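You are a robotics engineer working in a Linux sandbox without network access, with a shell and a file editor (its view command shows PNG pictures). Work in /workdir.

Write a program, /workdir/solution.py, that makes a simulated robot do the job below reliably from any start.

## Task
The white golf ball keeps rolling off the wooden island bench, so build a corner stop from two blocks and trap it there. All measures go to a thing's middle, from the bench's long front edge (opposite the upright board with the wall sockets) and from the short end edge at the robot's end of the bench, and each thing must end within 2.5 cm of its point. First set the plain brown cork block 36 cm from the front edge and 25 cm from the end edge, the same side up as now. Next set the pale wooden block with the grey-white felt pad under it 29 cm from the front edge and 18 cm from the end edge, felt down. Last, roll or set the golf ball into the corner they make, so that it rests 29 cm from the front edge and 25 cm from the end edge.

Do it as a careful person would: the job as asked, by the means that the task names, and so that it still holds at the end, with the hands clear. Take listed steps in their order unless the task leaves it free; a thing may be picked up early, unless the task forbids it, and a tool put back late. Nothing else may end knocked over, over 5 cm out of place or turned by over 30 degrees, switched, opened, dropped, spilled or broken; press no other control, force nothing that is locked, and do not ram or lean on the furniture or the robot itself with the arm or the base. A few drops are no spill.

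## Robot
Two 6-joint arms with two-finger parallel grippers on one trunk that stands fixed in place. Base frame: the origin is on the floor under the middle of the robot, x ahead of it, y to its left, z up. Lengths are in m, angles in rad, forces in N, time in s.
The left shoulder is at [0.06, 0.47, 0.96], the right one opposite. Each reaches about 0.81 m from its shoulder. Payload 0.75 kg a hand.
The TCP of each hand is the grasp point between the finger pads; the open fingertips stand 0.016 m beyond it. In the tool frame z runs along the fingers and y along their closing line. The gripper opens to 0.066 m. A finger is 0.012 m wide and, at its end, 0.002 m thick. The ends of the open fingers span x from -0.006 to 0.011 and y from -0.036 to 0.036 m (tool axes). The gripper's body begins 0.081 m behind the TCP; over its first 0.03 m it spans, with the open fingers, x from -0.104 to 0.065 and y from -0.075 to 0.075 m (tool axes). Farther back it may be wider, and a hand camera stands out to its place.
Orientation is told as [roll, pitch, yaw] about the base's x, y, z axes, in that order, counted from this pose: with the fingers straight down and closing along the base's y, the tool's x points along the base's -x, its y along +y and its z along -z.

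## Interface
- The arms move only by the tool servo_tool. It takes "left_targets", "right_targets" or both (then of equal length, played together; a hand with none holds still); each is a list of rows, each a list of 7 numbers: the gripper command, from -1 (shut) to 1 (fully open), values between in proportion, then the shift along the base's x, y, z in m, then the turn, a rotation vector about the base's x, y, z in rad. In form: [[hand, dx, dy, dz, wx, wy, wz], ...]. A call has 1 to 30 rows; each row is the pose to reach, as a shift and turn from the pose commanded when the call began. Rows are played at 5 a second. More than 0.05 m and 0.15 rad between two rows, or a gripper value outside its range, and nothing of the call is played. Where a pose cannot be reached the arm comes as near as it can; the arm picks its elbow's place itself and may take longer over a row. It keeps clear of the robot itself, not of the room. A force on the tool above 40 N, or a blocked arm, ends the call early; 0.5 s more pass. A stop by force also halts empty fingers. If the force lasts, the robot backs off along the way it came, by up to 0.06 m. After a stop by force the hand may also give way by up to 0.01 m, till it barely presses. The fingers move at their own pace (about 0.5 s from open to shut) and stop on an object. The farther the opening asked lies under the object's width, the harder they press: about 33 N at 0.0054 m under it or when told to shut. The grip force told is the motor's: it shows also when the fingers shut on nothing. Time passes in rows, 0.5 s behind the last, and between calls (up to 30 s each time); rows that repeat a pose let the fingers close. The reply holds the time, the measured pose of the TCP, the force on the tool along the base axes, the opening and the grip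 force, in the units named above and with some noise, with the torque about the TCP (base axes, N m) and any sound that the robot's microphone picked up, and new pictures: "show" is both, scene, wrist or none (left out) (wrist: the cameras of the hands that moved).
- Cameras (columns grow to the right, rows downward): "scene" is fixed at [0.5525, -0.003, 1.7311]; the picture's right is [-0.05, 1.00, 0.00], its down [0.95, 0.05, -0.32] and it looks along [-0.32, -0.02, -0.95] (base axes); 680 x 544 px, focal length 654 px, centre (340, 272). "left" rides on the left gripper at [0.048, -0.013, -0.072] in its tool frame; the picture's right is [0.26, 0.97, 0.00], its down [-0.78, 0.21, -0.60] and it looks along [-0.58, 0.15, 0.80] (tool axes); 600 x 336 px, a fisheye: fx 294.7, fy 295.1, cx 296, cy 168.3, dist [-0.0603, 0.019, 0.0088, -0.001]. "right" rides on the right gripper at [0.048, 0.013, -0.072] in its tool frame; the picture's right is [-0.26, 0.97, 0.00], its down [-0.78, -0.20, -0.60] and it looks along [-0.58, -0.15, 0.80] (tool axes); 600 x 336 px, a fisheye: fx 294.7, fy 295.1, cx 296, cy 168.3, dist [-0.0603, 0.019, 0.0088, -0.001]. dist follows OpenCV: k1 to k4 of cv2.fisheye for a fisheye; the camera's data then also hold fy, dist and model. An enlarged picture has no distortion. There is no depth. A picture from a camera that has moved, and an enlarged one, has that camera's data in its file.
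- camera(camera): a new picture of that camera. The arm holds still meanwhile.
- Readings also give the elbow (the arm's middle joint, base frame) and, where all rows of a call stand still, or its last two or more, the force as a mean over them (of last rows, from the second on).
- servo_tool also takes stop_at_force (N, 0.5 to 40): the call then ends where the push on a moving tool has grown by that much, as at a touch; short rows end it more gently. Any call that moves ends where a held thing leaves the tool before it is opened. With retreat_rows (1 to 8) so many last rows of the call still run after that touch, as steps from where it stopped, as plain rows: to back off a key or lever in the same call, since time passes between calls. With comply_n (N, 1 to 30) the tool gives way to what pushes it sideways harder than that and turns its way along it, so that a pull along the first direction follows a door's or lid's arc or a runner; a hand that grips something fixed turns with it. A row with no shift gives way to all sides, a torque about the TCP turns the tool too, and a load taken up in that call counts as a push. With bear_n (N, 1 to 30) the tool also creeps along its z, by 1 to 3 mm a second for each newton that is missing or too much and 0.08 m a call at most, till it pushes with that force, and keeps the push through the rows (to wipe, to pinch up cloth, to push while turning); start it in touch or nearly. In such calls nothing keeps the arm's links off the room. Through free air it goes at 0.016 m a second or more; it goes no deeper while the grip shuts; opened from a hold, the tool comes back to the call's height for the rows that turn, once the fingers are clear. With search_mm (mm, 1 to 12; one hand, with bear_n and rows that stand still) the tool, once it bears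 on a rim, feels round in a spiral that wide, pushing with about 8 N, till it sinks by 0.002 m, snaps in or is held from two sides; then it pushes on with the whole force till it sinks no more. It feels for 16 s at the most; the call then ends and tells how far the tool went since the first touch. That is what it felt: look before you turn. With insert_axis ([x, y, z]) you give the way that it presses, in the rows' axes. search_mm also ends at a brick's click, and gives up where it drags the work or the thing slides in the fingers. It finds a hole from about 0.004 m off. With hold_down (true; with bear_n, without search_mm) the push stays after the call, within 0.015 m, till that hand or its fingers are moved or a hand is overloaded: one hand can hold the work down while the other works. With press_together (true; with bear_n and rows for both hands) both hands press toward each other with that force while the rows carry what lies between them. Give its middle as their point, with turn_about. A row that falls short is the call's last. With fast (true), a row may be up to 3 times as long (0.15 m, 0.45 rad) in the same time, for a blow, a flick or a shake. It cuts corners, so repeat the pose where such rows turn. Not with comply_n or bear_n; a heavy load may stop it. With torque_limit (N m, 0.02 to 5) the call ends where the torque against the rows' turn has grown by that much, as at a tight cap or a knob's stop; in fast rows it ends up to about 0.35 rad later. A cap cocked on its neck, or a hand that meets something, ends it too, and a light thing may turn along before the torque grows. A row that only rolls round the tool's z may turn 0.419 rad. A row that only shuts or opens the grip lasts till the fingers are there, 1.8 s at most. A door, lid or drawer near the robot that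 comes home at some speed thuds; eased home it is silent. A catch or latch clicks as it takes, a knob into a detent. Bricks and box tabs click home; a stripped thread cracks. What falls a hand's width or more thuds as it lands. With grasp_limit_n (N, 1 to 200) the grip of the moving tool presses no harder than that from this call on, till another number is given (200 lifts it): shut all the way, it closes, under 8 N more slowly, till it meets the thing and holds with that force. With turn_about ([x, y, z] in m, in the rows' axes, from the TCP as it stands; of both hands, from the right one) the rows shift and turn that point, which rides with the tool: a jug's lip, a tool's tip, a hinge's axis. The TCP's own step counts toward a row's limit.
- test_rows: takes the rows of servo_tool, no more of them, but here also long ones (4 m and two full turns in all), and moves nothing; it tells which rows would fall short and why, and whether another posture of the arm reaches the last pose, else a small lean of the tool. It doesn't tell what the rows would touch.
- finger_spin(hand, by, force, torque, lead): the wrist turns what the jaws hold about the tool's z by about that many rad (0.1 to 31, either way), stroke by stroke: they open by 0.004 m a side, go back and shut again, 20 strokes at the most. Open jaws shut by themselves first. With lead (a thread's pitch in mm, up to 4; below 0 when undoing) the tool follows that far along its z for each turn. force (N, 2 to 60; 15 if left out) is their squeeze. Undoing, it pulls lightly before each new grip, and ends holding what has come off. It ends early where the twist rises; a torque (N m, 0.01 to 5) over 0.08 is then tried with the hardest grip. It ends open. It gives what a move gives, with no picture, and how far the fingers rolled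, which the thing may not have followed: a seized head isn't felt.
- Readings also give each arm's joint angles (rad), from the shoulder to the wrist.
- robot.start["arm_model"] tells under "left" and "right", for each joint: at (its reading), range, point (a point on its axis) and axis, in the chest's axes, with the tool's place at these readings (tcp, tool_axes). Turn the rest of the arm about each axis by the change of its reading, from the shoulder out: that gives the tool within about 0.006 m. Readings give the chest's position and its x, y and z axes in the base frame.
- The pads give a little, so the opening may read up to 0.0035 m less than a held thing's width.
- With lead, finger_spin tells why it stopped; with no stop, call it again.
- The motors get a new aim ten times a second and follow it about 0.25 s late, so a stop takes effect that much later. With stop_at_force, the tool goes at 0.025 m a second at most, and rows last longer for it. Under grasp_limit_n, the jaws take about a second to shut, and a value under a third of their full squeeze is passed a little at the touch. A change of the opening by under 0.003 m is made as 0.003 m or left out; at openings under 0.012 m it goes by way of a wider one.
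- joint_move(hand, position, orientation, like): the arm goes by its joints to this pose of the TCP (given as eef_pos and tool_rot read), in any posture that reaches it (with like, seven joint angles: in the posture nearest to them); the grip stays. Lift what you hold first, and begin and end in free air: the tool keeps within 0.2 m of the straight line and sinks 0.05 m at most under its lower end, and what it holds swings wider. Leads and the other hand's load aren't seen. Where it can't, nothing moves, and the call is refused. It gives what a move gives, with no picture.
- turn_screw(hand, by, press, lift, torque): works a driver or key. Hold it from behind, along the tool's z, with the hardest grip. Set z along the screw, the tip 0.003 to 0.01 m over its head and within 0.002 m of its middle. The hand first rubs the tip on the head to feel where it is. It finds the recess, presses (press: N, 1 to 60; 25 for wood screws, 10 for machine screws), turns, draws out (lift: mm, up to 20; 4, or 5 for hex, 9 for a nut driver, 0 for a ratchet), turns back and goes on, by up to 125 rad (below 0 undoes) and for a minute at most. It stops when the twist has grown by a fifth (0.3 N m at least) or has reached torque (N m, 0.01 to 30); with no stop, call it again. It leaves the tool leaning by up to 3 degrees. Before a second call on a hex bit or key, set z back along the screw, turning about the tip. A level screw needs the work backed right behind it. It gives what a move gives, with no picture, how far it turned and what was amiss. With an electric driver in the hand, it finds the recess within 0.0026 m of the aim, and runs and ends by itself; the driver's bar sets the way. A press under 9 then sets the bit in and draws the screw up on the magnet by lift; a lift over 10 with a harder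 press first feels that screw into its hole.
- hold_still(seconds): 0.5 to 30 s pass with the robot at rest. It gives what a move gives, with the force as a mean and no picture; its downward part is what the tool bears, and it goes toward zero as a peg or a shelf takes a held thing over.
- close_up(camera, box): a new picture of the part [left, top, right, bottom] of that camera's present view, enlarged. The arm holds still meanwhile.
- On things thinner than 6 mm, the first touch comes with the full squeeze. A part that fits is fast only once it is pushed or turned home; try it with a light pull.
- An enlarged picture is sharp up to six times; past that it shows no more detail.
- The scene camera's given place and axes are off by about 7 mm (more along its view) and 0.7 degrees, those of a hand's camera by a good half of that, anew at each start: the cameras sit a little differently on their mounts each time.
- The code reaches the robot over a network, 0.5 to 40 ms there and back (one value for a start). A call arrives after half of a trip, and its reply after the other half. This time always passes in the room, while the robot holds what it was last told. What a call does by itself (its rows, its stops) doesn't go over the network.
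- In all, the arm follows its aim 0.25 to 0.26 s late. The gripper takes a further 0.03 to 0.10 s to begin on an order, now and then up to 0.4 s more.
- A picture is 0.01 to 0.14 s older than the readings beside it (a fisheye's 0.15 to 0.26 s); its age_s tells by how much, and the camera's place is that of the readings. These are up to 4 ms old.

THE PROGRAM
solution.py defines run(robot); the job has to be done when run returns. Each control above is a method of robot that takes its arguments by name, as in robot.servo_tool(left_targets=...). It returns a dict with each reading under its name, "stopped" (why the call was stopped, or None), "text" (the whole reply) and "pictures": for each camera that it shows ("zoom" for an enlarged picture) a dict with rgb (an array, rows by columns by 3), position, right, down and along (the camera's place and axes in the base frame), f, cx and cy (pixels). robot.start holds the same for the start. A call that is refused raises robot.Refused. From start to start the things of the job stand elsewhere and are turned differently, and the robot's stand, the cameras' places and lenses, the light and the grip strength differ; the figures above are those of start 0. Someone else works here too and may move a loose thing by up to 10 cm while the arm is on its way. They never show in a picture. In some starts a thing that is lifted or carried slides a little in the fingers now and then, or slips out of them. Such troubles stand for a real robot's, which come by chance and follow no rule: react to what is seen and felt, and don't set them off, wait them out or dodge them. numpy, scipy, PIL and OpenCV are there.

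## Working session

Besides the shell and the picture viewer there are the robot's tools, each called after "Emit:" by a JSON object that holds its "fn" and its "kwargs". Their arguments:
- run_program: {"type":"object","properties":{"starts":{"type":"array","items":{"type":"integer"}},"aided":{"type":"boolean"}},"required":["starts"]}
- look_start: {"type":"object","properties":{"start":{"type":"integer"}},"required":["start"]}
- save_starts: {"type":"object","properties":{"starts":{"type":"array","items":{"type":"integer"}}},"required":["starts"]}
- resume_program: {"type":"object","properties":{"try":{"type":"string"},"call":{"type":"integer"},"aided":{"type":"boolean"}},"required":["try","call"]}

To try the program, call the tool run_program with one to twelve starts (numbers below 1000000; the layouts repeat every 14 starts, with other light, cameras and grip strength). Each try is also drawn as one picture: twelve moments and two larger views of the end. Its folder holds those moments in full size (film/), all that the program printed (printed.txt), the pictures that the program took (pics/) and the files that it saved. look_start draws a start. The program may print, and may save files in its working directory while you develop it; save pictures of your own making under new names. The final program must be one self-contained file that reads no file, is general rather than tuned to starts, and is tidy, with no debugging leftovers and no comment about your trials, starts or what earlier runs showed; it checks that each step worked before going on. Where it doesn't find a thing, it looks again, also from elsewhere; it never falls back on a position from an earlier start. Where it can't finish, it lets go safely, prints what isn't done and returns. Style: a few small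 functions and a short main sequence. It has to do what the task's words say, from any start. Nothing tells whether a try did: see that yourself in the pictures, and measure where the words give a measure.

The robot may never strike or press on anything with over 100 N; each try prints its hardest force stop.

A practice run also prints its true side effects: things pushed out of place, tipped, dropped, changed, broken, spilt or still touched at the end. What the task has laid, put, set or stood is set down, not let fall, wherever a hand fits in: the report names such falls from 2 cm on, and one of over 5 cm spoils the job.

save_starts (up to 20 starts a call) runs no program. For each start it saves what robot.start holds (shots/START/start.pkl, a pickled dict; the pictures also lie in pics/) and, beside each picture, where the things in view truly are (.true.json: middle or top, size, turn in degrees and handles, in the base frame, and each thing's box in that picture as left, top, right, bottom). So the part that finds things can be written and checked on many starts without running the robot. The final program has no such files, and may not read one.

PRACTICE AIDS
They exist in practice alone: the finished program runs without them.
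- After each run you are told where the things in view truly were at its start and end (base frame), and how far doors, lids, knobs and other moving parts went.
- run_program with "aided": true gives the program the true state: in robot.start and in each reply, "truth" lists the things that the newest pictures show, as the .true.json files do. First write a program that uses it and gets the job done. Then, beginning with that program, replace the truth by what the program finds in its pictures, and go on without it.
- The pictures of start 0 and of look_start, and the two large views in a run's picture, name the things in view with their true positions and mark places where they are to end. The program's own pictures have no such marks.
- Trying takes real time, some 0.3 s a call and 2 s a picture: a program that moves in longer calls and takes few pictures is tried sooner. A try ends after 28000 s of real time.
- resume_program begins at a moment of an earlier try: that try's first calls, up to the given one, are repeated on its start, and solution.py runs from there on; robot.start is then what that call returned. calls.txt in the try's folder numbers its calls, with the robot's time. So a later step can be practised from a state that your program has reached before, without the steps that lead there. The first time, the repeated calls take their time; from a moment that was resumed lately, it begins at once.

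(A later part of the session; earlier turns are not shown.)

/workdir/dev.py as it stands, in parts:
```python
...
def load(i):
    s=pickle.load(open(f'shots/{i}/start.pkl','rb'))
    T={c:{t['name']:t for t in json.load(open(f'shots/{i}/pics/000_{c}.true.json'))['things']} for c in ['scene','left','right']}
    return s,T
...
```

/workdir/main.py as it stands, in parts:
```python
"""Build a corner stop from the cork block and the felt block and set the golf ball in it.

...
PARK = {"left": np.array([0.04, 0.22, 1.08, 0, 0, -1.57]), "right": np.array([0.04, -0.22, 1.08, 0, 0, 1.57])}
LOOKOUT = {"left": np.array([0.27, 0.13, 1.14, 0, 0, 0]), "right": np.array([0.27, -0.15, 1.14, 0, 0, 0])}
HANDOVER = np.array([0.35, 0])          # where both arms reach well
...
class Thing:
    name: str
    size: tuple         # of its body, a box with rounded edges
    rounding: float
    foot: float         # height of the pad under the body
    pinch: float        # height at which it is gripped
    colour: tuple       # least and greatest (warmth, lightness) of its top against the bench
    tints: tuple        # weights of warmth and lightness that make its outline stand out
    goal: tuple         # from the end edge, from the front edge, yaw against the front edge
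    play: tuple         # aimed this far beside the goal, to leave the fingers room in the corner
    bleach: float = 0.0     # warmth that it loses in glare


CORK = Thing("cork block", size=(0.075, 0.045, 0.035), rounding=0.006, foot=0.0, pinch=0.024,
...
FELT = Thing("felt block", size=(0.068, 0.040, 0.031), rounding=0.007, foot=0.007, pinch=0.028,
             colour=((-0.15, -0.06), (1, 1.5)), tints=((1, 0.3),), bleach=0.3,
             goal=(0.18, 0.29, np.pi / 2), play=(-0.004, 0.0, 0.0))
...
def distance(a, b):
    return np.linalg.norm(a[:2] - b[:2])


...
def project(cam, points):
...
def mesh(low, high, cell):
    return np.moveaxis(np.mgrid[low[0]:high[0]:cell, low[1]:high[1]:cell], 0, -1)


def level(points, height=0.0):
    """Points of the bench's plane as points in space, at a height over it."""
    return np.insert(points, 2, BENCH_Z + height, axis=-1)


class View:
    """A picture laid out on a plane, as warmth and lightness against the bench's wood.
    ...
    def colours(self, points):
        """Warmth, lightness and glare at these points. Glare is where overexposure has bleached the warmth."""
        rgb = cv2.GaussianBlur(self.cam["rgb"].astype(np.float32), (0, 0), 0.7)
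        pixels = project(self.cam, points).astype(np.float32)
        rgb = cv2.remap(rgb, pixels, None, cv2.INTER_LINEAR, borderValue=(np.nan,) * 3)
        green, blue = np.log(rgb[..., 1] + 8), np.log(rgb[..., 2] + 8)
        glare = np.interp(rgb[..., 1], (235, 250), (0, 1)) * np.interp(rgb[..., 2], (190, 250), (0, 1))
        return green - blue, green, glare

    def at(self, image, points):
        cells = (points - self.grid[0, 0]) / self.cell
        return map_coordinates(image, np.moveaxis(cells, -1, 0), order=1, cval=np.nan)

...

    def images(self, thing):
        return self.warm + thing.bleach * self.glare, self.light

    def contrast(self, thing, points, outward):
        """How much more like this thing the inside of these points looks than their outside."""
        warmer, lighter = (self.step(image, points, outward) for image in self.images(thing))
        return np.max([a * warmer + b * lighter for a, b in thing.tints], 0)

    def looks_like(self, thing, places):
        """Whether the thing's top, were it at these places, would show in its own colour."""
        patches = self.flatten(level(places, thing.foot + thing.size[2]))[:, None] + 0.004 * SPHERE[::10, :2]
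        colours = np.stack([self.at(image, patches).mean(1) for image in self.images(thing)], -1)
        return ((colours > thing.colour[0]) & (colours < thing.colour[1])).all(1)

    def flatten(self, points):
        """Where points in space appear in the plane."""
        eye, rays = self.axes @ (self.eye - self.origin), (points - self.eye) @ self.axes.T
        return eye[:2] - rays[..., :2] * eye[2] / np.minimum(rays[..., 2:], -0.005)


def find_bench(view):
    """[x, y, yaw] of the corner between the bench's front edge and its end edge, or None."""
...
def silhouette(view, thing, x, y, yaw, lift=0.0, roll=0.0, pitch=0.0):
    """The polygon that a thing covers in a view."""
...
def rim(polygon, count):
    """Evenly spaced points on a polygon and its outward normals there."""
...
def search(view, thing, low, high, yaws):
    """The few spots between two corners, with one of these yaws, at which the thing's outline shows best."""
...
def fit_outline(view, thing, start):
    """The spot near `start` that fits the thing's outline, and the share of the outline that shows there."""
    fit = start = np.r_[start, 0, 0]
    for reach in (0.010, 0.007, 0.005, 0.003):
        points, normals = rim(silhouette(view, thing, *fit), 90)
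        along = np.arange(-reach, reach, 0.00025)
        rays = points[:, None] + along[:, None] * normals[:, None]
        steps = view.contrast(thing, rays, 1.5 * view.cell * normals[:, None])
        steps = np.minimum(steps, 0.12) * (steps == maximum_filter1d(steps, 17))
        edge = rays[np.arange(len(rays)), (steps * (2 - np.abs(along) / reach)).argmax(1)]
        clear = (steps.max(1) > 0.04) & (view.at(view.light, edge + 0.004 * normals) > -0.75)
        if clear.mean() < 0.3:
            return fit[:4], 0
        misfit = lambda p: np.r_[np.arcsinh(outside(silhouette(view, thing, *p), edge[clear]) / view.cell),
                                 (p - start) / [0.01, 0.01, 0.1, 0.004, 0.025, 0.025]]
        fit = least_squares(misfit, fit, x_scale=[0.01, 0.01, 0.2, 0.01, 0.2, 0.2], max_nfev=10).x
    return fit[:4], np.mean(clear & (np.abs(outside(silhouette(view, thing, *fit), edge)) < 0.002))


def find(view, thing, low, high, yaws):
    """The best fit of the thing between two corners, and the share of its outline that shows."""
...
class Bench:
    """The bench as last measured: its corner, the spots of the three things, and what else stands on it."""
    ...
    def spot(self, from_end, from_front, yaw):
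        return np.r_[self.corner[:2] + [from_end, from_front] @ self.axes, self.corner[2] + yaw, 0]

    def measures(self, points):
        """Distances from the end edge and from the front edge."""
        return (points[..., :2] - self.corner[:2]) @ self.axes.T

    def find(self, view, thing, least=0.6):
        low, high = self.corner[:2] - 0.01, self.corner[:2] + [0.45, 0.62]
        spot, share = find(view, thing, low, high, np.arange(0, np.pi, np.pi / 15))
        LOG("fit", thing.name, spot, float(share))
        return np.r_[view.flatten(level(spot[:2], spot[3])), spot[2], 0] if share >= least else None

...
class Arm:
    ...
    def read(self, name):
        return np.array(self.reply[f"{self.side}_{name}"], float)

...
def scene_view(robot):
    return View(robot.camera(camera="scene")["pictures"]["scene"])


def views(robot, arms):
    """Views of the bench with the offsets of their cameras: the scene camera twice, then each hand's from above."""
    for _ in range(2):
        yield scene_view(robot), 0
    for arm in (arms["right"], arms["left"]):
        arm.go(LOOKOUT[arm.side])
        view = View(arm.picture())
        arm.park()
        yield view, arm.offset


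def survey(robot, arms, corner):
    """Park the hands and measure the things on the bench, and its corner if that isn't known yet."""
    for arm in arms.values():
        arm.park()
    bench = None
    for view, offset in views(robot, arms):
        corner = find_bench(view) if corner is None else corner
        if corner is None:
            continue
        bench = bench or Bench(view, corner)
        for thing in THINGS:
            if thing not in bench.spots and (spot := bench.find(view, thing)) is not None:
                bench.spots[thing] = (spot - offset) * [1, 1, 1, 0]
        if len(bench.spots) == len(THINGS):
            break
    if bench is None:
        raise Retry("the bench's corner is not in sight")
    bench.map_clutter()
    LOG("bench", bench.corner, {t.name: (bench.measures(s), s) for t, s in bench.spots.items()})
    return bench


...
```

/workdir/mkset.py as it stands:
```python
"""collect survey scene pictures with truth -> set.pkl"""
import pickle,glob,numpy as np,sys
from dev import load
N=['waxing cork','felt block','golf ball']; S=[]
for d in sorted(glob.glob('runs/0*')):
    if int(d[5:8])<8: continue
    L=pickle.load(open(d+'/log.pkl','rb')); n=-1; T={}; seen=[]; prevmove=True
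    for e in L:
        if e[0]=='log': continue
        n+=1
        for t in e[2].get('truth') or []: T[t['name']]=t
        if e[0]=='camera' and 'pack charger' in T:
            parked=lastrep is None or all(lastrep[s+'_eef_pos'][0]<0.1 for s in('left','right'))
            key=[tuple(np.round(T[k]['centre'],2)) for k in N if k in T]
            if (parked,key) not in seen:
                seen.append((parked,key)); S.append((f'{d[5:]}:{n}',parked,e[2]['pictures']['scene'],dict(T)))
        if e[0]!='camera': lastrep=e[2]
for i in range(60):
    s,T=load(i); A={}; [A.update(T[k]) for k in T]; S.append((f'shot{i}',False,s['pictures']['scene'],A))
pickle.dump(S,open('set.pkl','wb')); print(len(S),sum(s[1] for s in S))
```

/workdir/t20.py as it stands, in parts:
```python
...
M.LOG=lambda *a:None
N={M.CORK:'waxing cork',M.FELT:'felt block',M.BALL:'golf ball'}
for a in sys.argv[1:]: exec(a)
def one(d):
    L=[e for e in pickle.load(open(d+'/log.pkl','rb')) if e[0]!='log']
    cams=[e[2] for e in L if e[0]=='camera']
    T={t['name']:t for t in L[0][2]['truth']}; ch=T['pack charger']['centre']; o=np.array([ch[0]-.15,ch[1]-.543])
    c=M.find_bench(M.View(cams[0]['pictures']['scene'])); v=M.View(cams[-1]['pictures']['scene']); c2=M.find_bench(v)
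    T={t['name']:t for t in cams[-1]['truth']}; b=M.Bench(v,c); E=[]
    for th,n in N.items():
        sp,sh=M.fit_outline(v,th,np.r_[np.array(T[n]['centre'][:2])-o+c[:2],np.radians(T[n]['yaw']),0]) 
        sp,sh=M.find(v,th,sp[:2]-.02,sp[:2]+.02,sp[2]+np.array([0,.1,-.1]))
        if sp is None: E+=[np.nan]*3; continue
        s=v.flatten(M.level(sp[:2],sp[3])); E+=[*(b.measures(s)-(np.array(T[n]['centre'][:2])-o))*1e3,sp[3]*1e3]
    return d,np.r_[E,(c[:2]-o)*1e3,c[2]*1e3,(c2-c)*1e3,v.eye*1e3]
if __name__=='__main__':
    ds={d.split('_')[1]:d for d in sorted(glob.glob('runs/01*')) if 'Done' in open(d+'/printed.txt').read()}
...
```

Emit:
{"fn": "save_starts", "kwargs": {"starts": [200,201,202,203,204,205,206,207,208,209,210,211,212,213,214,215,216,217,218,219]}}

```text
shots/200: start.pkl, pics/000_scene.true.json, pics/000_right.true.json, pics/000_left.true.json
shots/201: start.pkl, pics/000_scene.true.json, pics/000_right.true.json, pics/000_left.true.json
shots/202: start.pkl, pics/000_scene.true.json, pics/000_right.true.json, pics/000_left.true.json
shots/203: start.pkl, pics/000_scene.true.json, pics/000_right.true.json, pics/000_left.true.json
shots/204: start.pkl, pics/000_scene.true.json, pics/000_right.true.json, pics/000_left.true.json
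shots/205: start.pkl, pics/000_scene.true.json, pics/000_right.true.json, pics/000_left.true.json
shots/206: start.pkl, pics/000_scene.true.json, pics/000_right.true.json, pics/000_left.true.json
shots/207: start.pkl, pics/000_scene.true.json, pics/000_right.true.json, pics/000_left.true.json
shots/208: start.pkl, pics/000_scene.true.json, pics/000_right.true.json, pics/000_left.true.json
shots/209: start.pkl, pics/000_scene.true.json, pics/000_right.true.json, pics/000_left.true.json
shots/210: start.pkl, pics/000_scene.true.json, pics/000_right.true.json, pics/000_left.true.json
shots/211: start.pkl, pics/000_scene.true.json, pics/000_right.true.json, pics/000_left.true.json
shots/212: start.pkl, pics/000_scene.true.json, pics/000_right.true.json, pics/000_left.true.json
shots/213: start.pkl, pics/000_scene.true.json, pics/000_right.true.json, pics/000_left.true.json
shots/214: start.pkl, pics/000_scene.true.json, pics/000_right.true.json, pics/000_left.true.json
shots/215: start.pkl, pics/000_scene.true.json, pics/000_right.true.json, pics/000_left.true.json
shots/216: start.pkl, pics/000_scene.true.json, pics/000_right.true.json, pics/000_left.true.json
shots/217: start.pkl, pics/000_scene.true.json, pics/000_right.true.json, pics/000_left.true.json
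shots/218: start.pkl, pics/000_scene.true.json, pics/000_right.true.json, pics/000_left.true.json
shots/219: start.pkl, pics/000_scene.true.json, pics/000_right.true.json, pics/000_left.true.json
```

Emit:
{"fn": "save_starts", "kwargs": {"starts": [220,221,222,223,224,225,226,227,228,229,230,231,232,233,234,235,236,237,238,239]}}

```text
shots/220: start.pkl, pics/000_scene.true.json, pics/000_right.true.json, pics/000_left.true.json
shots/221: start.pkl, pics/000_scene.true.json, pics/000_right.true.json, pics/000_left.true.json
shots/222: start.pkl, pics/000_scene.true.json, pics/000_right.true.json, pics/000_left.true.json
shots/223: start.pkl, pics/000_scene.true.json, pics/000_right.true.json, pics/000_left.true.json
shots/224: start.pkl, pics/000_scene.true.json, pics/000_right.true.json, pics/000_left.true.json
shots/225: start.pkl, pics/000_scene.true.json, pics/000_right.true.json, pics/000_left.true.json
shots/226: start.pkl, pics/000_scene.true.json, pics/000_right.true.json, pics/000_left.true.json
shots/227: start.pkl, pics/000_scene.true.json, pics/000_right.true.json, pics/000_left.true.json
shots/228: start.pkl, pics/000_scene.true.json, pics/000_right.true.json, pics/000_left.true.json
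shots/229: start.pkl, pics/000_scene.true.json, pics/000_right.true.json, pics/000_left.true.json
shots/230: start.pkl, pics/000_scene.true.json, pics/000_right.true.json, pics/000_left.true.json
shots/231: start.pkl, pics/000_scene.true.json, pics/000_right.true.json, pics/000_left.true.json
shots/232: start.pkl, pics/000_scene.true.json, pics/000_right.true.json, pics/000_left.true.json
shots/233: start.pkl, pics/000_scene.true.json, pics/000_right.true.json, pics/000_left.true.json
shots/234: start.pkl, pics/000_scene.true.json, pics/000_right.true.json, pics/000_left.true.json
shots/235: start.pkl, pics/000_scene.true.json, pics/000_right.true.json, pics/000_left.true.json
shots/236: start.pkl, pics/000_scene.true.json, pics/000_right.true.json, pics/000_left.true.json
shots/237: start.pkl, pics/000_scene.true.json, pics/000_right.true.json, pics/000_left.true.json
shots/238: start.pkl, pics/000_scene.true.json, pics/000_right.true.json, pics/000_left.true.json
shots/239: start.pkl, pics/000_scene.true.json, pics/000_right.true.json, pics/000_left.true.json
```

Emit:
{"fn": "save_starts", "kwargs": {"starts": [240,241,242,243,244,245,246,247,248,249,250,251,252,253,254,255,256,257,258,259]}}

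```text
shots/240: start.pkl, pics/000_scene.true.json, pics/000_right.true.json, pics/000_left.true.json
shots/241: start.pkl, pics/000_scene.true.json, pics/000_right.true.json, pics/000_left.true.json
shots/242: start.pkl, pics/000_scene.true.json, pics/000_right.true.json, pics/000_left.true.json
shots/243: start.pkl, pics/000_scene.true.json, pics/000_right.true.json, pics/000_left.true.json
shots/244: start.pkl, pics/000_scene.true.json, pics/000_right.true.json, pics/000_left.true.json
shots/245: start.pkl, pics/000_scene.true.json, pics/000_right.true.json, pics/000_left.true.json
shots/246: start.pkl, pics/000_scene.true.json, pics/000_right.true.json, pics/000_left.true.json
shots/247: start.pkl, pics/000_scene.true.json, pics/000_right.true.json, pics/000_left.true.json
shots/248: start.pkl, pics/000_scene.true.json, pics/000_right.true.json, pics/000_left.true.json
shots/249: start.pkl, pics/000_scene.true.json, pics/000_right.true.json, pics/000_left.true.json
shots/250: start.pkl, pics/000_scene.true.json, pics/000_right.true.json, pics/000_left.true.json
shots/251: start.pkl, pics/000_scene.true.json, pics/000_right.true.json, pics/000_left.true.json
shots/252: start.pkl, pics/000_scene.true.json, pics/000_right.true.json, pics/000_left.true.json
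shots/253: start.pkl, pics/000_scene.true.json, pics/000_right.true.json, pics/000_left.true.json
shots/254: start.pkl, pics/000_scene.true.json, pics/000_right.true.json, pics/000_left.true.json
shots/255: start.pkl, pics/000_scene.true.json, pics/000_right.true.json, pics/000_left.true.json
shots/256: start.pkl, pics/000_scene.true.json, pics/000_right.true.json, pics/000_left.true.json
shots/257: start.pkl, pics/000_scene.true.json, pics/000_right.true.json, pics/000_left.true.json
shots/258: start.pkl, pics/000_scene.true.json, pics/000_right.true.json, pics/000_left.true.json
shots/259: start.pkl, pics/000_scene.true.json, pics/000_right.true.json, pics/000_left.true.json
```

```bash
cd /workdir; cat dev.py | head -30; nproc
```

```text
import pickle, json, numpy as np, cv2, glob
from scipy.spatial.transform import Rotation as Rot
from scipy.optimize import least_squares
def camR(p): return np.array([p['right'],p['down'],p['along']],float).T
def proj(p,P,R=None,t=None):
    R=camR(p) if R is None else R; t=np.array(p['position']) if t is None else t
    q=(np.asarray(P)-t)@R
    if p.get('model')=='fisheye':
        r=np.hypot(q[...,0],q[...,1]); th=np.arctan2(r,q[...,2]); k=p['dist']
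        d=th*(1+k[0]*th**2+k[1]*th**4+k[2]*th**6+k[3]*th**8)/np.maximum(r,1e-9)
        return np.stack([p['cx']+p['f']*q[...,0]*d,p['cy']+p['fy']*q[...,1]*d],-1)
    return np.stack([p['cx']+p['f']*q[...,0]/q[...,2],p['cy']+p['f']*q[...,1]/q[...,2]],-1)
def load(i):
    s=pickle.load(open(f'shots/{i}/start.pkl','rb'))
    T={c:{t['name']:t for t in json.load(open(f'shots/{i}/pics/000_{c}.true.json'))['things']} for c in ['scene','left','right']}
    return s,T
def corners(t):
    c=np.array(t['centre']); s=np.array(t['size'])/2
    if t['name']=='golf ball':
        v=np.random.RandomState(0).randn(3000,3); v/=np.linalg.norm(v,axis=1)[:,None]; return c+v*.02135
    g=np.array([[a,b,d] for a in(-1,1) for b in(-1,1) for d in(-1,1)])*s
    return c+Rot.from_euler('z',t['yaw'],degrees=True).apply(g)
2
```

```bash
cd /workdir; sed -i 's/for i in range(60):/for i in [*range(60),*range(200,260)]:/' mkset.py; python3 mkset.py; python3 - <<'E'
import pickle,numpy as np,main as M,cv2
from dev import load
rows=[];ims=[]
for i in [*range(60),*range(200,260)]:
    s,T=load(i); cam=s['pictures']['scene']
    q=M.project(cam,M.level(M.mesh((.45,-.2),(.62,.1),.01))).astype(int).reshape(-1,2); q=q[(q>=0).all(1)&(q<[680,544]).all(1)]
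    b=np.median(cam['rgb'][q[:,1],q[:,0]],0)
    g=cv2.GaussianBlur(cam['rgb'],(0,0),1.5)
    rows.append((b[1],i,b,g.reshape(-1,3).max(0)))
rows.sort(key=lambda r:-r[0])
for r in rows[:14]+rows[-5:]: print(*r[1:])
E
```

```text
504 221
256 [255. 235. 180.] [255 255 255]
21 [255. 225. 168.] [255 255 255]
246 [255. 220. 164.] [255 255 255]
53 [254. 209. 157.] [255 255 255]
1 [243. 207. 165.] [255 255 255]
47 [251. 207. 154.] [255 255 255]
10 [253.  206.5 156. ] [255 255 255]
11 [251. 206. 154.] [255 255 255]
209 [251. 200. 140.] [255 255 255]
52 [238. 196. 150.] [255 255 255]
234 [252. 196. 137.] [255 255 253]
38 [245. 195. 148.] [255 255 255]
216 [241. 195. 142.] [255 255 255]
36 [243. 194. 145.] [255 255 255]
244 [174. 138. 104.] [216 212 208]
17 [177. 136.  98.] [238 227 222]
46 [173. 136. 107.] [239 229 233]
201 [170. 135.  98.] [242 243 237]
5 [170. 133.  95.] [230 225 221]
```

```bash
cd /workdir; cp main.py main_v4.py; python3 - <<'E'
s=open('main.py').read()
def rep(a,b,n=1):
    global s
    assert s.count(a)==n,(a,s.count(a))
    s=s.replace(a,b)
rep("""        return np.max([a * warmer + b * lighter for a, b in thing.tints], 0)
""","""        upper = ((points - self.flatten(self.eye - [0, 0, 1])) * outward).sum(-1) > 0     # the edges of its top
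        return np.max([a * warmer + b * lighter for a, b in thing.tints] + [np.where(upper, thing.top_tint[0] * warmer + thing.top_tint[1] * lighter, -9)] * bool(thing.top_tint), 0)
""")
rep("""    bleach: float = 0.0     # warmth that it loses in glare
""","""    bleach: float = 0.0     # warmth that it loses in glare
    top_tint: tuple = ()
""")
open('main.py','w').write(s)
E
cat > t21.py <<'E'
import pickle,sys,numpy as np,main as M,cv2
from multiprocessing import Pool
M.LOG=lambda *a:None
N={M.CORK:'waxing cork',M.FELT:'felt block',M.BALL:'golf ball'}
def SET(t,**k):
    for a,b in k.items(): object.__setattr__(t,a,b)
K=1; AUG=(0,1); GLOBAL=False
TH=list(N.items())
for a in sys.argv[1:]: exec(a)
S=[]; cnt={}
for s in pickle.load(open('set.pkl','rb')):
    if s[1]: cnt.setdefault(s[0].split(':')[0].split('_')[1],[]).append(s)
for v in cnt.values(): S+= [v[0],v[-1]] if len(v)>1 else v
S+=[s for s in cnt['start117'][1:-1]]
def one(i):
    tag,parked,cam,A=S[i]; th,n=TH[K]; ch=A['pack charger']['centre']; o=np.array([ch[0]-.15,ch[1]-.543]); out=[]
    c=M.find_bench(M.View(cam))
    for aug in AUG:
        if aug:
            q=M.project(cam,M.level(M.mesh((.33,-.2),(.6,.1),.01))).astype(int).reshape(-1,2); q=q[(q>=0).all(1)&(q<[680,544]).all(1)]
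            g=max(1,220/np.median(cam['rgb'][q[:,1],q[:,0],1]))
            cam=dict(cam,rgb=(np.clip(cam['rgb']*g,0,255)*.9+np.random.RandomState(i).randn(*cam['rgb'].shape)*1.5).clip(0,255).astype(np.uint8))
        v=M.View(cam); b=M.Bench(v,c); t=np.array(A[n]['centre'][:2])-o; p=b.spot(*t,0)
        sp,sh=M.find(v,th,*((c[:2]-.01,c[:2]+[.45,.62]) if GLOBAL else (p[:2]-.04,p[:2]+.04)),np.arange(0,np.pi,np.pi/15))
        e=(b.measures(v.flatten(M.level(sp[:2],sp[3])))-t)*1e3 if sp is not None else (99,99)
        out.append((i,aug,sh,*e))
    return out
if __name__=='__main__':
    E=np.array(sum(Pool(2).map(one,range(len(S))),[]),float)
    for aug in AUG:
        e=E[E[:,1]==aug]; ok=np.hypot(e[:,3],e[:,4])<12
        print('aug',aug,len(e),'found',(ok&(e[:,2]>=.6)).sum(),'share p0/5/25/50',np.percentile(e[ok,2],[0,5,25,50]).round(2),'err',e[ok,3:].mean(0).round(1),e[ok,3:].std(0).round(1),'wrong',[(S[int(r[0])][0],*r[2:].round(2).tolist()) for r in e[~ok]][:5],(~ok).sum())
E
for t in "()" "(0,0.4)" "(0.3,0.6)"; do echo $t; python3 t21.py "SET(M.FELT,top_tint=$t)"; done
```

```text
()
(0,0.4)
aug 0 89 found 89 share p0/5/25/50 [0.78 0.85 0.97 1.  ] err [ 1.6 -0.7] [2.  2.8] wrong [] 0
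aug 1 89 found 88 share p0/5/25/50 [0.59 0.81 0.93 0.99] err [ 1.7 -0.6] [2.  2.8] wrong [] 0
(0.3,0.6)
aug 0 89 found 89 share p0/5/25/50 [0.77 0.87 0.98 1.  ] err [ 1.6 -0.7] [1.9 2.8] wrong [] 0
aug 1 89 found 89 share p0/5/25/50 [0.61 0.82 0.94 1.  ] err [ 1.6 -0.5] [2.  2.8] wrong [] 0multiprocessing.pool.RemoteTraceback: 
"""
Traceback (most recent call last):
  File "/workdir/t21.py", line 24, in one
    sp,sh=M.find(v,th,*((c[:2]-.01,c[:2]+[.45,.62]) if GLOBAL else (p[:2]-.04,p[:2]+.04)),np.arange(0,np.pi,np.pi/15))
          ~~~~~~^^^^^^^^^^^^^^^^^^^^^^^^^^^^^^^^^^^^^^^^^^^^^^^^^^^^^^^^^^^^^^^^^^^^^^^^^^^^^^^^^^^^^^^^^^^^^^^^^^^^^^
  File "/workdir/main.py", line 276, in find
    spot, share = best_of(search(view, thing, low, high, yaws))
                          ~~~~~~^^^^^^^^^^^^^^^^^^^^^^^^^^^^^^
  File "/workdir/main.py", line 241, in search
    scores = np.clip(view.contrast(thing, points + moved[:, None], 0.005 * normals) / 0.12, -1, 1).mean(1)
                     ~~~~~~~~~~~~~^^^^^^^^^^^^^^^^^^^^^^^^^^^^^^^^^^^^^^^^^^^^^^^^^
  File "/workdir/main.py", line 155, in contrast
    return np.max([a * warmer + b * lighter for a, b in thing.tints] + [np.where(upper, thing.top_tint[0] * warmer + thing.top_tint[1] * lighter, -9)] * bool(thing.top_tint), 0)
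                                                                                        ~~~~~~~~~~~~~~^^^
IndexError: tuple index out of range
"""

The above exception was the direct cause of the following exception:

Traceback (most recent call last):
  File "/workdir/t21.py", line 29, in <module>
    E=np.array(sum(Pool(2).map(one,range(len(S))),[]),float)
                   ~~~~~~~~~~~^^^^^^^^^^^^^^^^^^^
IndexError: tuple index out of range
```

```bash
cd /workdir; python3 - <<'E'
s=open('main.py').read()
def rep(a,b,n=1):
    global s
    assert s.count(a)==n,(a,s.count(a))
    s=s.replace(a,b)
rep("""        upper = ((points - self.flatten(self.eye - [0, 0, 1])) * outward).sum(-1) > 0     # the edges of its top
        return np.max([a * warmer + b * lighter for a, b in thing.tints] + [np.where(upper, thing.top_tint[0] * warmer + thing.top_tint[1] * lighter, -9)] * bool(thing.top_tint), 0)
""","""        on_top = ((points - self.flatten(self.eye - [0, 0, 1])) * outward).sum(-1) > 0
        return np.max([a * warmer + (b + thing.shine * on_top) * lighter for a, b in thing.tints], 0)
""")
rep("""    top_tint: tuple = ()
""","""    shine: float = 0.0      # further weight of lightness where the outline runs along its top
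""")
open('main.py','w').write(s)
E
for t in 0 0.5 1.0; do echo $t; python3 t21.py "SET(M.FELT,shine=$t)"; done; rm looks.pkl; for t in 0 0.5 1.0; do python3 t19.py "SET(M.FELT,shine=$t)" "ONLY=(1,)" "GAINS=(1,'blown',.55)"; done
```

```text
0
aug 0 89 found 85 share p0/5/25/50 [0.49 0.62 0.94 0.99] err [ 1.7 -0.5] [2.  2.9] wrong [] 0
aug 1 89 found 86 share p0/5/25/50 [0.5  0.62 0.82 0.91] err [ 1.9 -0.4] [2.1 2.9] wrong [] 0
0.5
aug 0 89 found 89 share p0/5/25/50 [0.74 0.87 0.97 1.  ] err [ 1.6 -0.6] [1.9 2.8] wrong [] 0
aug 1 89 found 89 share p0/5/25/50 [0.6  0.82 0.91 0.98] err [ 1.6 -0.4] [2.  2.8] wrong [] 0
1.0
aug 0 89 found 89 share p0/5/25/50 [0.77 0.86 0.96 0.99] err [ 1.6 -0.6] [1.9 2.8] wrong [] 0
aug 1 89 found 89 share p0/5/25/50 [0.6  0.83 0.94 0.99] err [ 1.6 -0.5] [2.  2.8] wrong [] 0
F first 57  | 1: miss 0 bad 0 p90 [2.9 0.9] | blown: miss 0 bad 0 p90 [3.2 0.9] | 0.55: miss 0 bad 1 p90 [1.2 1. ]
F track 55  | 1: miss 0 bad 0 p90 [0.1 0.1] | blown: miss 0 bad 0 p90 [0.6 0.1] | 0.55: miss 0 bad 0 p90 [0.5 0.2]
[]
F first 57  | 1: miss 0 bad 0 p90 [3.9 1.2] | blown: miss 0 bad 0 p90 [4.2 1.2] | 0.55: miss 0 bad 0 p90 [1.7 1.1]
F track 55  | 1: miss 0 bad 0 p90 [1.5 0.6] | blown: miss 0 bad 0 p90 [1.3 0.7] | 0.55: miss 0 bad 0 p90 [1.6 0.7]
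[]
F first 57  | 1: miss 0 bad 0 p90 [4.  1.3] | blown: miss 0 bad 0 p90 [4.2 1.3] | 0.55: miss 0 bad 0 p90 [2.9 1.4]
F track 55  | 1: miss 0 bad 0 p90 [2.5 0.8] | blown: miss 0 bad 0 p90 [2.2 1. ] | 0.55: miss 0 bad 0 p90 [2.5 1. ]
[]
```

```bash
cd /workdir; sed -i 's/tints=((1, 0.3),), bleach=0.3,/tints=((1, 0.3),), bleach=0.3, shine=0.5,/' main.py; time timeout 570 python3 t21.py "GLOBAL=True"
```

```text
aug 0 89 found 89 share p0/5/25/50 [0.76 0.87 0.97 1.  ] err [ 1.6 -0.6] [1.9 2.8] wrong [] 0
aug 1 89 found 89 share p0/5/25/50 [0.6  0.8  0.91 0.98] err [ 1.6 -0.4] [2.  2.8] wrong [] 0
real	4m52.506s
user	8m58.462s
sys	0m2.830s
```

```bash
cd /workdir; cat > t22.py <<'E'
"""global search on start pictures (hands in view) -> false shares"""
import pickle,sys,numpy as np,main as M
from multiprocessing import Pool
M.LOG=lambda *a:None
TH=list({M.CORK:'waxing cork',M.FELT:'felt block',M.BALL:'golf ball'}.items()); K=1
def SET(t,**k):
    for a,b in k.items(): object.__setattr__(t,a,b)
for a in sys.argv[1:]: exec(a)
S=[s for s in pickle.load(open('set.pkl','rb')) if s[0].startswith('shot') or 'start117' in s[0]]
def one(i):
    tag,parked,cam,A=S[i]; th,n=TH[K]; ch=A['pack charger']['centre']; o=np.array([ch[0]-.15,ch[1]-.543]); v=M.View(cam)
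    if n not in A: return []
    out=[]
    for st in M.search(v,th,o-.01,o+[.45,.62],np.arange(0,np.pi,np.pi/15)):
        sp,sh=M.fit_outline(v,th,st)
        if v.looks_like(th,sp[None,:2])[0]: out.append((i,len(out),M.distance(sp,np.array(A[n]['centre']))<.04,sh,*(sp[:2]-o)))
    return out
if __name__=='__main__':
    E=np.array(sum(Pool(2).map(one,range(len(S))),[]),float); g=E[:,2]>0
    print(len(S),'true found',len(set(E[g&(E[:,3]>=.6),0])),'rank',np.bincount(E[g&(E[:,3]>=.6),1].astype(int)))
    F=E[~g]; F=F[np.argsort(-F[:,3])][:8]
    for f in F: print(S[int(f[0])][0],f[1:].round(2))
E
for t in 0 0.5; do python3 t22.py "SET(M.FELT,shine=$t)"; done
```

```text
129 true found 120 rank [119   6   5]
shot239 [2.   0.   0.54 0.   0.02]
shot223 [2.   0.   0.53 0.03 0.28]
shot14 [1.   0.   0.52 0.04 0.21]
shot36 [1.   0.   0.52 0.02 0.04]
shot242 [1.   0.   0.52 0.03 0.32]
shot57 [2.   0.   0.49 0.   0.06]
shot25 [1.   0.   0.49 0.03 0.46]
shot5 [1.   0.   0.49 0.04 0.04]
129 true found 126 rank [125   7   4]
shot14 [1.   0.   0.58 0.04 0.21]
shot25 [2.   0.   0.56 0.04 0.03]
shot242 [1.   0.   0.54 0.03 0.32]
shot239 [2.   0.   0.53 0.   0.03]
shot256 [1.   0.   0.49 0.03 0.52]
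shot231 [1.   0.   0.49 0.01 0.04]
shot5 [1.   0.   0.49 0.04 0.04]
shot12 [2.   0.   0.48 0.04 0.04]
```

```bash
cd /workdir; for k in 0 2; do python3 t21.py "K=$k"; done; python3 t19.py "GAINS=(1,'blown',.55)" "ONLY=(0,2)"
```

```text
aug 0 89 found 88 share p0/5/25/50 [0.59 0.78 0.92 0.98] err [ 2.4 -1. ] [2.3 2.4] wrong [] 0
aug 1 89 found 88 share p0/5/25/50 [0.59 0.77 0.91 0.97] err [ 2.5 -1. ] [2.5 2.4] wrong [] 0
aug 0 89 found 89 share p0/5/25/50 [0.62 0.71 1.   1.  ] err [ 1.6 -1. ] [2.  2.3] wrong [] 0
aug 1 89 found 88 share p0/5/25/50 [0.43 0.71 1.   1.  ] err [ 1.4 -1. ] [2.1 2.4] wrong [] 0
C first 61  | 1: miss 0 bad 0 p90 [0.2 0.1] | blown: miss 0 bad 0 p90 [0.2 0.1] | 0.55: miss 0 bad 1 p90 [1.  0.3]
C track 88  | 1: miss 1 bad 0 p90 [0.2 0.1] | blown: miss 1 bad 0 p90 [0.2 0.1] | 0.55: miss 1 bad 0 p90 [0.5 0.2]
B first 41  | 1: miss 0 bad 0 p90 [0.1 0.1] | blown: miss 0 bad 0 p90 [0.5 0.2] | 0.55: miss 0 bad 0 p90 [0.2 0.2]
B track 86  | 1: miss 0 bad 0 p90 [0.1 0.1] | blown: miss 0 bad 0 p90 [0.4 0.2] | 0.55: miss 0 bad 0 p90 [0.2 0.1]
[('010_start6:9', 0)]
```

```bash
cd /workdir; cat >> t21.py <<'E'
    print([(S[int(r[0])][0],int(r[1]),round(float(r[2]),2)) for r in E if r[2]<.76])
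E
for k in 0 2; do python3 t21.py "K=$k" "AUG=(0,)"; done
```

```text
aug 0 89 found 88 share p0/5/25/50 [0.59 0.78 0.92 0.98] err [ 2.4 -1. ] [2.3 2.4] wrong [] 0
[('010_start7:3', 0, 0.74), ('011_start13:3', 0, 0.59), ('012_start50:3', 0, 0.7)]
aug 0 89 found 89 share p0/5/25/50 [0.62 0.71 1.   1.  ] err [ 1.6 -1. ] [2.  2.3] wrong [] 0
[('011_start12:3', 0, 0.62), ('013_start103:3', 0, 0.7), ('015_start110:3', 0, 0.64), ('015_start117:3', 0, 0.71), ('015_start117:42', 0, 0.71), ('015_start117:84', 0, 0.71), ('015_start117:120', 0, 0.71)]
```

```bash
cd /workdir; cat > crop.py <<'E'
import pickle,sys,numpy as np,main as M,cv2
M.LOG=lambda *a:None
TH=list({M.CORK:'waxing cork',M.FELT:'felt block',M.BALL:'golf ball'}.items())
S={s[0]:s for s in pickle.load(open('set.pkl','rb'))}; cols=[]
for a in sys.argv[1:]:
    tag,k=a.rsplit('/',1); th,n=TH[int(k)]; _,_,cam,A=S[tag]; v=M.View(cam); c=M.find_bench(v); ch=A['pack charger']['centre']
    p=np.array(A[n]['centre'][:2])-[ch[0]-.15,ch[1]-.543]+c[:2]
    sp,sh=M.find(v,th,p-.04,p+.04,np.arange(0,np.pi,np.pi/15)); G=M.mesh(p-.07,p+.07,.0006); print(tag,sp,sh)
    rgb=cv2.remap(cam['rgb'],M.project(cam,M.level(G)).astype(np.float32),None,cv2.INTER_LINEAR)[...,::-1].copy()
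    g=lambda i,k: cv2.cvtColor(np.clip(128+np.nan_to_num(v.at(i,G))*k,0,255).astype(np.uint8),cv2.COLOR_GRAY2BGR)
    w=g(v.warm,400); cv2.polylines(w,[((M.silhouette(v,th,*sp)-G[0,0])/.0006)[:,::-1].astype(np.int32)],True,(0,0,255))
    cols.append(np.vstack([rgb,w]))
cv2.imwrite('pics/m.png',np.hstack(cols))
E
python3 crop.py 011_start13:3/0 012_start50:3/0 010_start7:3/0 011_start12:3/2 015_start110:3/2
```

```text
011_start13:3 [ 0.3884812  -0.17360604  1.55933364 -0.00284931] 0.5888888888888889
012_start50:3 [ 0.35905002 -0.21338715  1.54638731 -0.00217592] 0.7
010_start7:3 [ 0.32554473 -0.00870402  1.57929228  0.00866974] 0.7222222222222222
011_start12:3 [ 0.27396638 -0.10793845 -0.005438   -0.00030122] 0.6222222222222222
015_start110:3 [ 0.25162857 -0.1048199  -0.00207287 -0.00048374] 0.6444444444444445
```

View /workdir/pics/m.png

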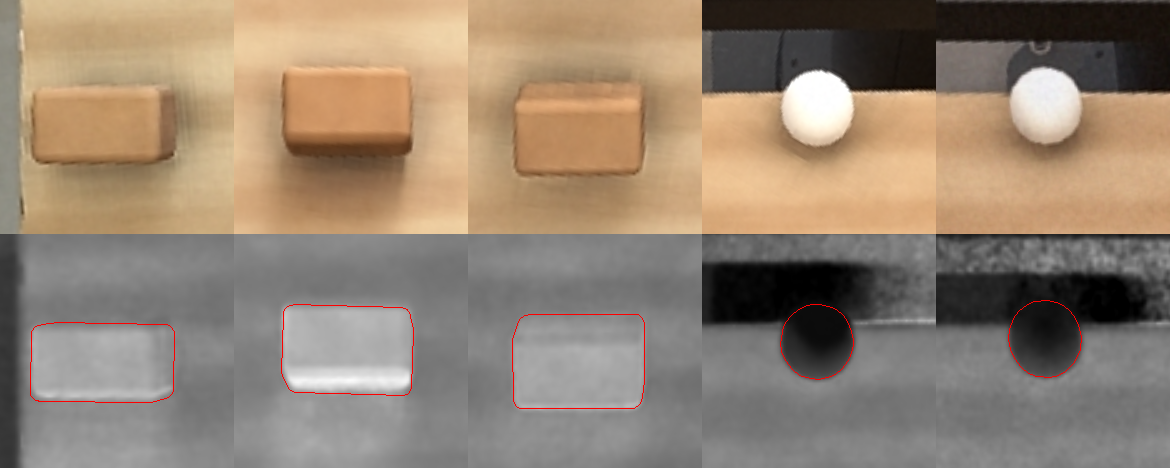

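```bash
cd /workdir; python3 - <<'E'
s=open('main.py').read()
def rep(a,b,n=1):
    global s
    assert s.count(a)==n,(a,s.count(a))
    s=s.replace(a,b)
rep('''    """Views of the bench with the offsets of their cameras: the scene camera twice, then each hand's from above."""
    for _ in range(2):
        yield scene_view(robot), 0
''','''    """Views to search in turn, each with its camera's offset and the share of an outline that has to show."""
    for _ in range(2):
        yield scene_view(robot), 0, 0.6
''')
rep("""        yield view, arm.offset
""","""        yield view, arm.offset, 0.6
    yield scene_view(robot), 0, 0.45
""")
rep("for view, offset in views(robot, arms):","for view, offset, least in views(robot, arms):")
rep("(spot := bench.find(view, thing))","(spot := bench.find(view, thing, least))")
rep("def find(self, view, thing, least=0.6):","def find(self, view, thing, least):")
open('main.py','w').write(s)
E
python3 - <<'E'
import pickle,numpy as np,main as M,cv2
msgs=[]; M.LOG=lambda *a: msgs.append(a)
np.set_printoptions(precision=3,suppress=True)
L=[e for e in pickle.load(open('runs/015_start117/log.pkl','rb')) if e[0]!='log']; ims=[]
c=M.find_bench(M.View(L[3][2]['pictures']['scene'])); T={}
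for n,e in enumerate(L):
    for t in e[2].get('truth') or []: T[t['name']]=t
    if n in (6,45,48,157,160):
        for side,cam in e[2]['pictures'].items():
            v=M.View(cam); b=M.Bench(v,c); ims.append(cam['rgb'][...,::-1])
            print(n,side,[(b.find(v,th,0.01),round(float(msgs[-1][3]),2),T[k]['centre'][:2]) for th,k in zip(M.THINGS,('waxing cork','felt block','golf ball'))])
cv2.imwrite('pics/m.png',np.vstack([np.hstack(ims[1:3]),np.hstack(ims[3:5])]))
E
```

```text
6 right [(array([ 0.37 , -0.172,  1.621,  0.   ]), 1.0, [0.381, -0.18]), (array([0.34 , 0.073, 0.041, 0.   ]), 0.9, [0.357, 0.068]), (None, 0.0, [0.275, -0.033])]
45 right [(array([ 0.334, -0.081,  1.612,  0.   ]), 0.89, [0.347, -0.086]), (None, 0.0, [0.357, 0.068]), (None, 0.0, [0.275, -0.033])]
48 left [(array([ 0.353, -0.099,  1.593,  0.   ]), 0.94, [0.347, -0.086]), (array([ 0.359,  0.056, -0.   ,  0.   ]), 0.79, [0.357, 0.068]), (array([ 0.28 , -0.046, -0.022,  0.   ]), 0.7, [0.275, -0.033])]
157 right [(None, 0.0, [0.499, 0.084]), (array([ 0.276, -0.234,  0.054,  0.   ]), 0.5, [0.424, 0.009]), (None, 0.0, [0.499, 0.013])]
160 left [(array([0.5  , 0.074, 0.02 , 0.   ]), 0.93, [0.499, 0.084]), (array([ 0.666, -0.228,  3.199,  0.   ]), 0.24, [0.424, 0.009]), (None, 0.0, [0.499, 0.013])]
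```

View /workdir/pics/m.png

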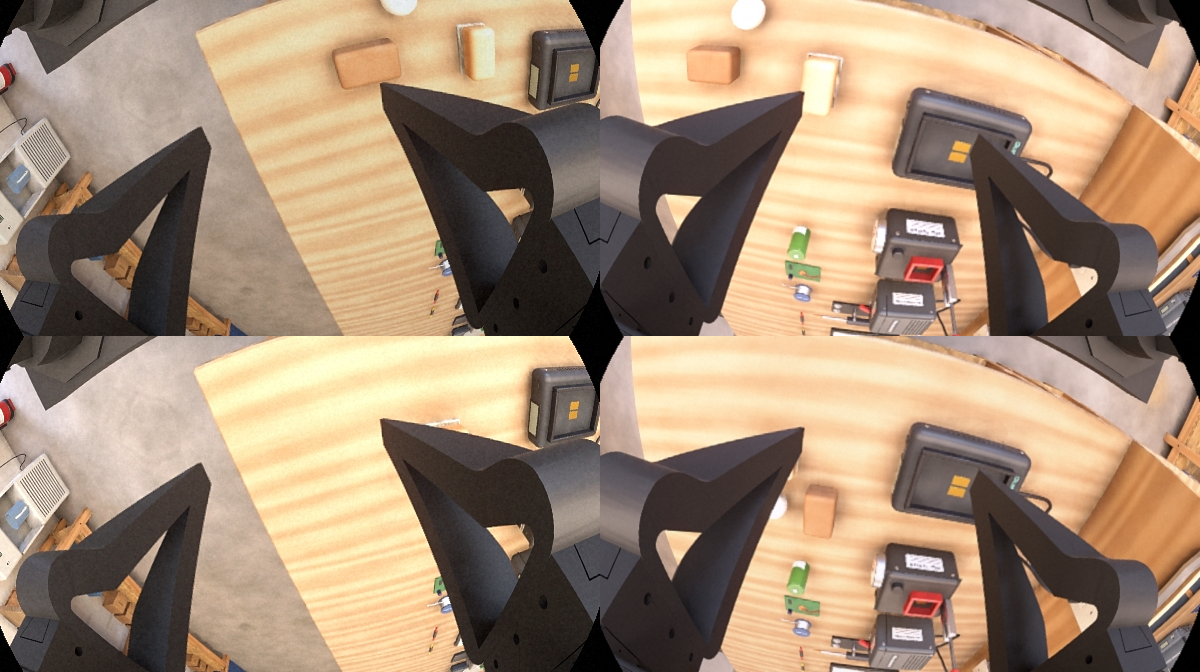

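```bash
cd /workdir; python3 - <<'E'
import pickle,numpy as np,main as M,cv2
msgs=[]; M.LOG=lambda *a: msgs.append(a)
np.set_printoptions(precision=3,suppress=True)
L=[e for e in pickle.load(open('runs/015_start117/log.pkl','rb')) if e[0]!='log']
c=M.find_bench(M.View(L[3][2]['pictures']['scene']))
for n in (6,45):
    v=M.View(L[n][2]['pictures']['right']); th=M.FELT
    for st in M.search(v,th,c[:2]-.01,c[:2]+[.45,.62],np.arange(0,np.pi,np.pi/15)):
        sp,sh=M.fit_outline(v,th,st); print(n,st,sp,sh,v.looks_like(th,sp[None,:2]))
        p=v.flatten(M.level(sp[:2],.038))[None]; print('   ',[v.at(cv2.GaussianBlur(im,(5,5),0),p) for im in (v.warm,v.light,v.glare)])
E
```

```text
6 [0.34  0.072 0.    0.   ] [ 0.345  0.082  0.041 -0.014] 0.9 [ True]
    [array([-0.127], dtype=float32), array([0.191], dtype=float32), array([0.424])]
6 [0.652 0.192 1.047 0.   ] [0.652 0.192 1.047 0.   ] 0 [ True]
    [array([0.034], dtype=float32), array([-0.052], dtype=float32), array([0.])]
6 [0.612 0.156 0.628 0.   ] [0.612 0.156 0.628 0.   ] 0 [ True]
    [array([0.022], dtype=float32), array([-0.054], dtype=float32), array([0.])]
45 [0.656 0.192 0.209 0.   ] [0.656 0.192 0.209 0.   ] 0 [ True]
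    [array([0.03], dtype=float32), array([-0.053], dtype=float32), array([0.])]
45 [0.404 0.124 1.466 0.   ] [0.404 0.124 1.466 0.   ] 0 [ True]
    [array([-0.03], dtype=float32), array([0.09], dtype=float32), array([0.])]
45 [0.292 0.24  1.466 0.   ] [0.292 0.24  1.466 0.   ] 0 [ True]
    [array([-0.01], dtype=float32), array([-0.059], dtype=float32), array([0.])]
```

```bash
cd /workdir; python3 - <<'E'
import pickle,numpy as np,main as M,cv2
msgs=[]; M.LOG=lambda *a: msgs.append(a)
np.set_printoptions(precision=3,suppress=True)
L=[e for e in pickle.load(open('runs/015_start117/log.pkl','rb')) if e[0]!='log']
for n in (6,45):
    cam=L[n][2]['pictures']['right']; v=M.View(cam); th=M.FELT
    sp,sh=M.fit_outline(v,th,np.array([.34,.072,0,0])); print(sp,sh,v.looks_like(th,sp[None,:2]))
    p=v.flatten(M.level(sp[:2],.038))[None]; print('   ',[v.at(cv2.GaussianBlur(im,(5,5),0),p) for im in (v.warm,v.light,v.glare)])
    q=M.project(cam,M.level(sp[:2],.03)).astype(int); print(cam['rgb'][q[1]-2:q[1]+3,q[0]-2:q[0]+3].mean((0,1)), cam['rgb'][q[1]-2:q[1]+3,q[0]-52:q[0]-47].mean((0,1)))
    pts,nn=M.rim(M.silhouette(v,th,.34,.072,0),32); print(np.clip(v.contrast(th,pts,.005*nn)/.12,-1,1).mean())
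E
```

```text
[ 0.345  0.082  0.039 -0.014] 0.9 [ True]
    [array([-0.127], dtype=float32), array([0.191], dtype=float32), array([0.423])]
[248.   250.16 215.28] [246.72 212.52 161.44]
0.8232889013608301
[ 0.342  0.076  0.016 -0.003] 0.6444444444444445 [ True]
    [array([-0.128], dtype=float32), array([0.197], dtype=float32), array([0.])]
[228.92 229.08 194.56] [230.   207.32 162.4 ]
0.45672701100346597
```

```bash
cd /workdir; python3 - <<'E'
import pickle,numpy as np,main as M,cv2
L=[e for e in pickle.load(open('runs/015_start117/log.pkl','rb')) if e[0]!='log']
for n in (3,6,45,48,88,90,157,160):
    for cam in L[n][2]['pictures'].values():
        g=cv2.GaussianBlur(cam['rgb'].astype(np.float32),(0,0),.7).reshape(-1,3); print(n,g.max(0).round(),np.percentile(g,[99.9,99],axis=0).round().tolist())
E
```

```text
3 [255. 242. 239.] [[254.0, 240.0, 237.0], [251.0, 220.0, 172.0]]
6 [255. 255. 255.] [[254.0, 254.0, 253.0], [252.0, 236.0, 205.0]]
45 [238. 240. 239.] [[236.0, 234.0, 233.0], [233.0, 217.0, 189.0]]
48 [255. 255. 255.] [[255.0, 255.0, 255.0], [255.0, 252.0, 229.0]]
88 [255. 255. 255.] [[255.0, 254.0, 253.0], [255.0, 248.0, 212.0]]
90 [241. 231. 239.] [[237.0, 226.0, 228.0], [236.0, 221.0, 188.0]]
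157 [255. 255. 254.] [[255.0, 255.0, 236.0], [255.0, 254.0, 216.0]]
160 [255. 251. 255.] [[255.0, 247.0, 251.0], [255.0, 238.0, 205.0]]
```

```bash
cd /workdir; python3 - <<'E'
s=open('main.py').read()
def rep(a,b,n=1):
    global s
    assert s.count(a)==n,(a,s.count(a))
    s=s.replace(a,b)
rep("""        pixels = project(self.cam, points).astype(np.float32)
""","""        white = np.maximum(rgb.max((0, 1)), 215)
        pixels = project(self.cam, points).astype(np.float32)
""")
rep("""        glare = np.interp(rgb[..., 1], (235, 250), (0, 1)) * np.interp(rgb[..., 2], (190, 250), (0, 1))
""","""        glare = np.interp(rgb[..., 1] / white[1], (0.91, 0.97), (0, 1))
        glare *= np.interp(rgb[..., 2] / white[2], (0.745, 0.98), (0, 1))
""")
rep("""            scores = np.clip(view.contrast(thing, points + moved[:, None], 0.005 * normals) / 0.12, -1, 1).mean(1)
""","""            points = points + moved[:, None]
            steps = view.contrast(thing, points, 0.005 * normals) * view.is_lit(points + 0.005 * normals)
            scores = np.clip(steps / 0.12, -1, 1).mean(1)
""")
rep("(view.at(view.light, edge + 0.004 * normals) > -0.75)","view.is_lit(edge + 0.004 * normals)")
rep("""    def images(self, thing):
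""","""    def is_lit(self, points):
        \"\"\"False on the fingers and other dark things, whose edges must not pass for an outline.\"\"\"
        return self.at(self.light, points) > -0.75

    def images(self, thing):
""")
rep("""LOOKOUT = {"left": np.array([0.27, 0.13, 1.14, 0, 0, 0]), "right": np.array([0.27, -0.15, 1.14, 0, 0, 0])}""",
"""LOOKOUT = {"left": np.array([0.22, 0.06, 1.12, 0, 0, 0]), "right": np.array([0.22, -0.06, 1.12, 0, 0, 0])}""")
open('main.py','w').write(s)
E
python3 t19.py "GAINS=(1,'blown',.55)"; for k in 0 1 2; do python3 t22.py "K=$k" | head -4; done
```

```text
C first 61  | 1: miss 0 bad 0 p90 [0.2 0.1] | blown: miss 0 bad 0 p90 [0.2 0.1] | 0.55: miss 0 bad 1 p90 [0.8 0.3]
C track 88  | 1: miss 1 bad 0 p90 [0.2 0.1] | blown: miss 1 bad 0 p90 [0.2 0.1] | 0.55: miss 1 bad 0 p90 [0.5 0.2]
F first 57  | 1: miss 0 bad 0 p90 [3.3 1. ] | blown: miss 0 bad 0 p90 [3.5 1. ] | 0.55: miss 0 bad 0 p90 [1.7 1.1]
F track 55  | 1: miss 0 bad 0 p90 [1.5 0.6] | blown: miss 0 bad 0 p90 [1.3 0.7] | 0.55: miss 0 bad 0 p90 [1.6 0.7]
B first 41  | 1: miss 0 bad 0 p90 [0.1 0.1] | blown: miss 0 bad 0 p90 [0.5 0.2] | 0.55: miss 0 bad 0 p90 [0.2 0.2]
B track 86  | 1: miss 0 bad 0 p90 [0.1 0.1] | blown: miss 0 bad 0 p90 [0.4 0.2] | 0.55: miss 0 bad 0 p90 [0.2 0.1]
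[('010_start6:9', 0)]
129 true found 123 rank [122  18   6]
shot3 [1.   0.   0.54 0.19 0.04]
shot7 [1.   0.   0.54 0.03 0.55]
shot231 [1.   0.   0.54 0.02 0.04]
129 true found 126 rank [125   8   3]
shot14 [1.   0.   0.58 0.04 0.21]
shot242 [1.   0.   0.57 0.03 0.32]
shot25 [1.   0.   0.56 0.04 0.03]
129 true found 122 rank [122   7  10]
015_start117:16 [1.   0.   0.42 0.11 0.35]
shot27 [1.   0.   0.4  0.33 0.48]
shot39 [ 1.    0.    0.4  -0.01  0.56]
```

```bash
cd /workdir; for k in 0 1 2; do python3 t21.py "K=$k"; done
```

```text
aug 0 89 found 88 share p0/5/25/50 [0.59 0.78 0.92 0.98] err [ 2.4 -1. ] [2.3 2.4] wrong [] 0
aug 1 89 found 88 share p0/5/25/50 [0.59 0.77 0.91 0.97] err [ 2.5 -1. ] [2.5 2.4] wrong [] 0
[('010_start7:3', 0, 0.74), ('010_start7:3', 1, 0.73), ('011_start13:3', 0, 0.59), ('011_start13:3', 1, 0.59), ('012_start50:3', 0, 0.7), ('012_start50:3', 1, 0.72), ('015_start109:3', 1, 0.7)]
aug 0 89 found 89 share p0/5/25/50 [0.74 0.87 0.97 1.  ] err [ 1.6 -0.6] [1.9 2.8] wrong [] 0
aug 1 89 found 89 share p0/5/25/50 [0.73 0.83 0.94 1.  ] err [ 1.6 -0.5] [1.9 2.8] wrong [] 0
[('013_start50:163', 0, 0.74), ('013_start50:163', 1, 0.73)]
aug 0 89 found 89 share p0/5/25/50 [0.62 0.71 1.   1.  ] err [ 1.6 -1. ] [2.  2.3] wrong [] 0
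aug 1 89 found 89 share p0/5/25/50 [0.62 0.71 1.   1.  ] err [ 1.4 -1. ] [2.  2.3] wrong [] 0
[('011_start12:3', 0, 0.62), ('011_start12:3', 1, 0.62), ('013_start103:3', 0, 0.71), ('013_start103:3', 1, 0.7), ('015_start110:3', 0, 0.66), ('015_start110:3', 1, 0.66), ('015_start117:3', 0, 0.71), ('015_start117:3', 1, 0.71), ('015_start117:42', 0, 0.71), ('015_start117:42', 1, 0.71), ('015_start117:84', 0, 0.71), ('015_start117:84', 1, 0.71), ('015_start117:120', 0, 0.71), ('015_start117:120', 1, 0.7)]
```

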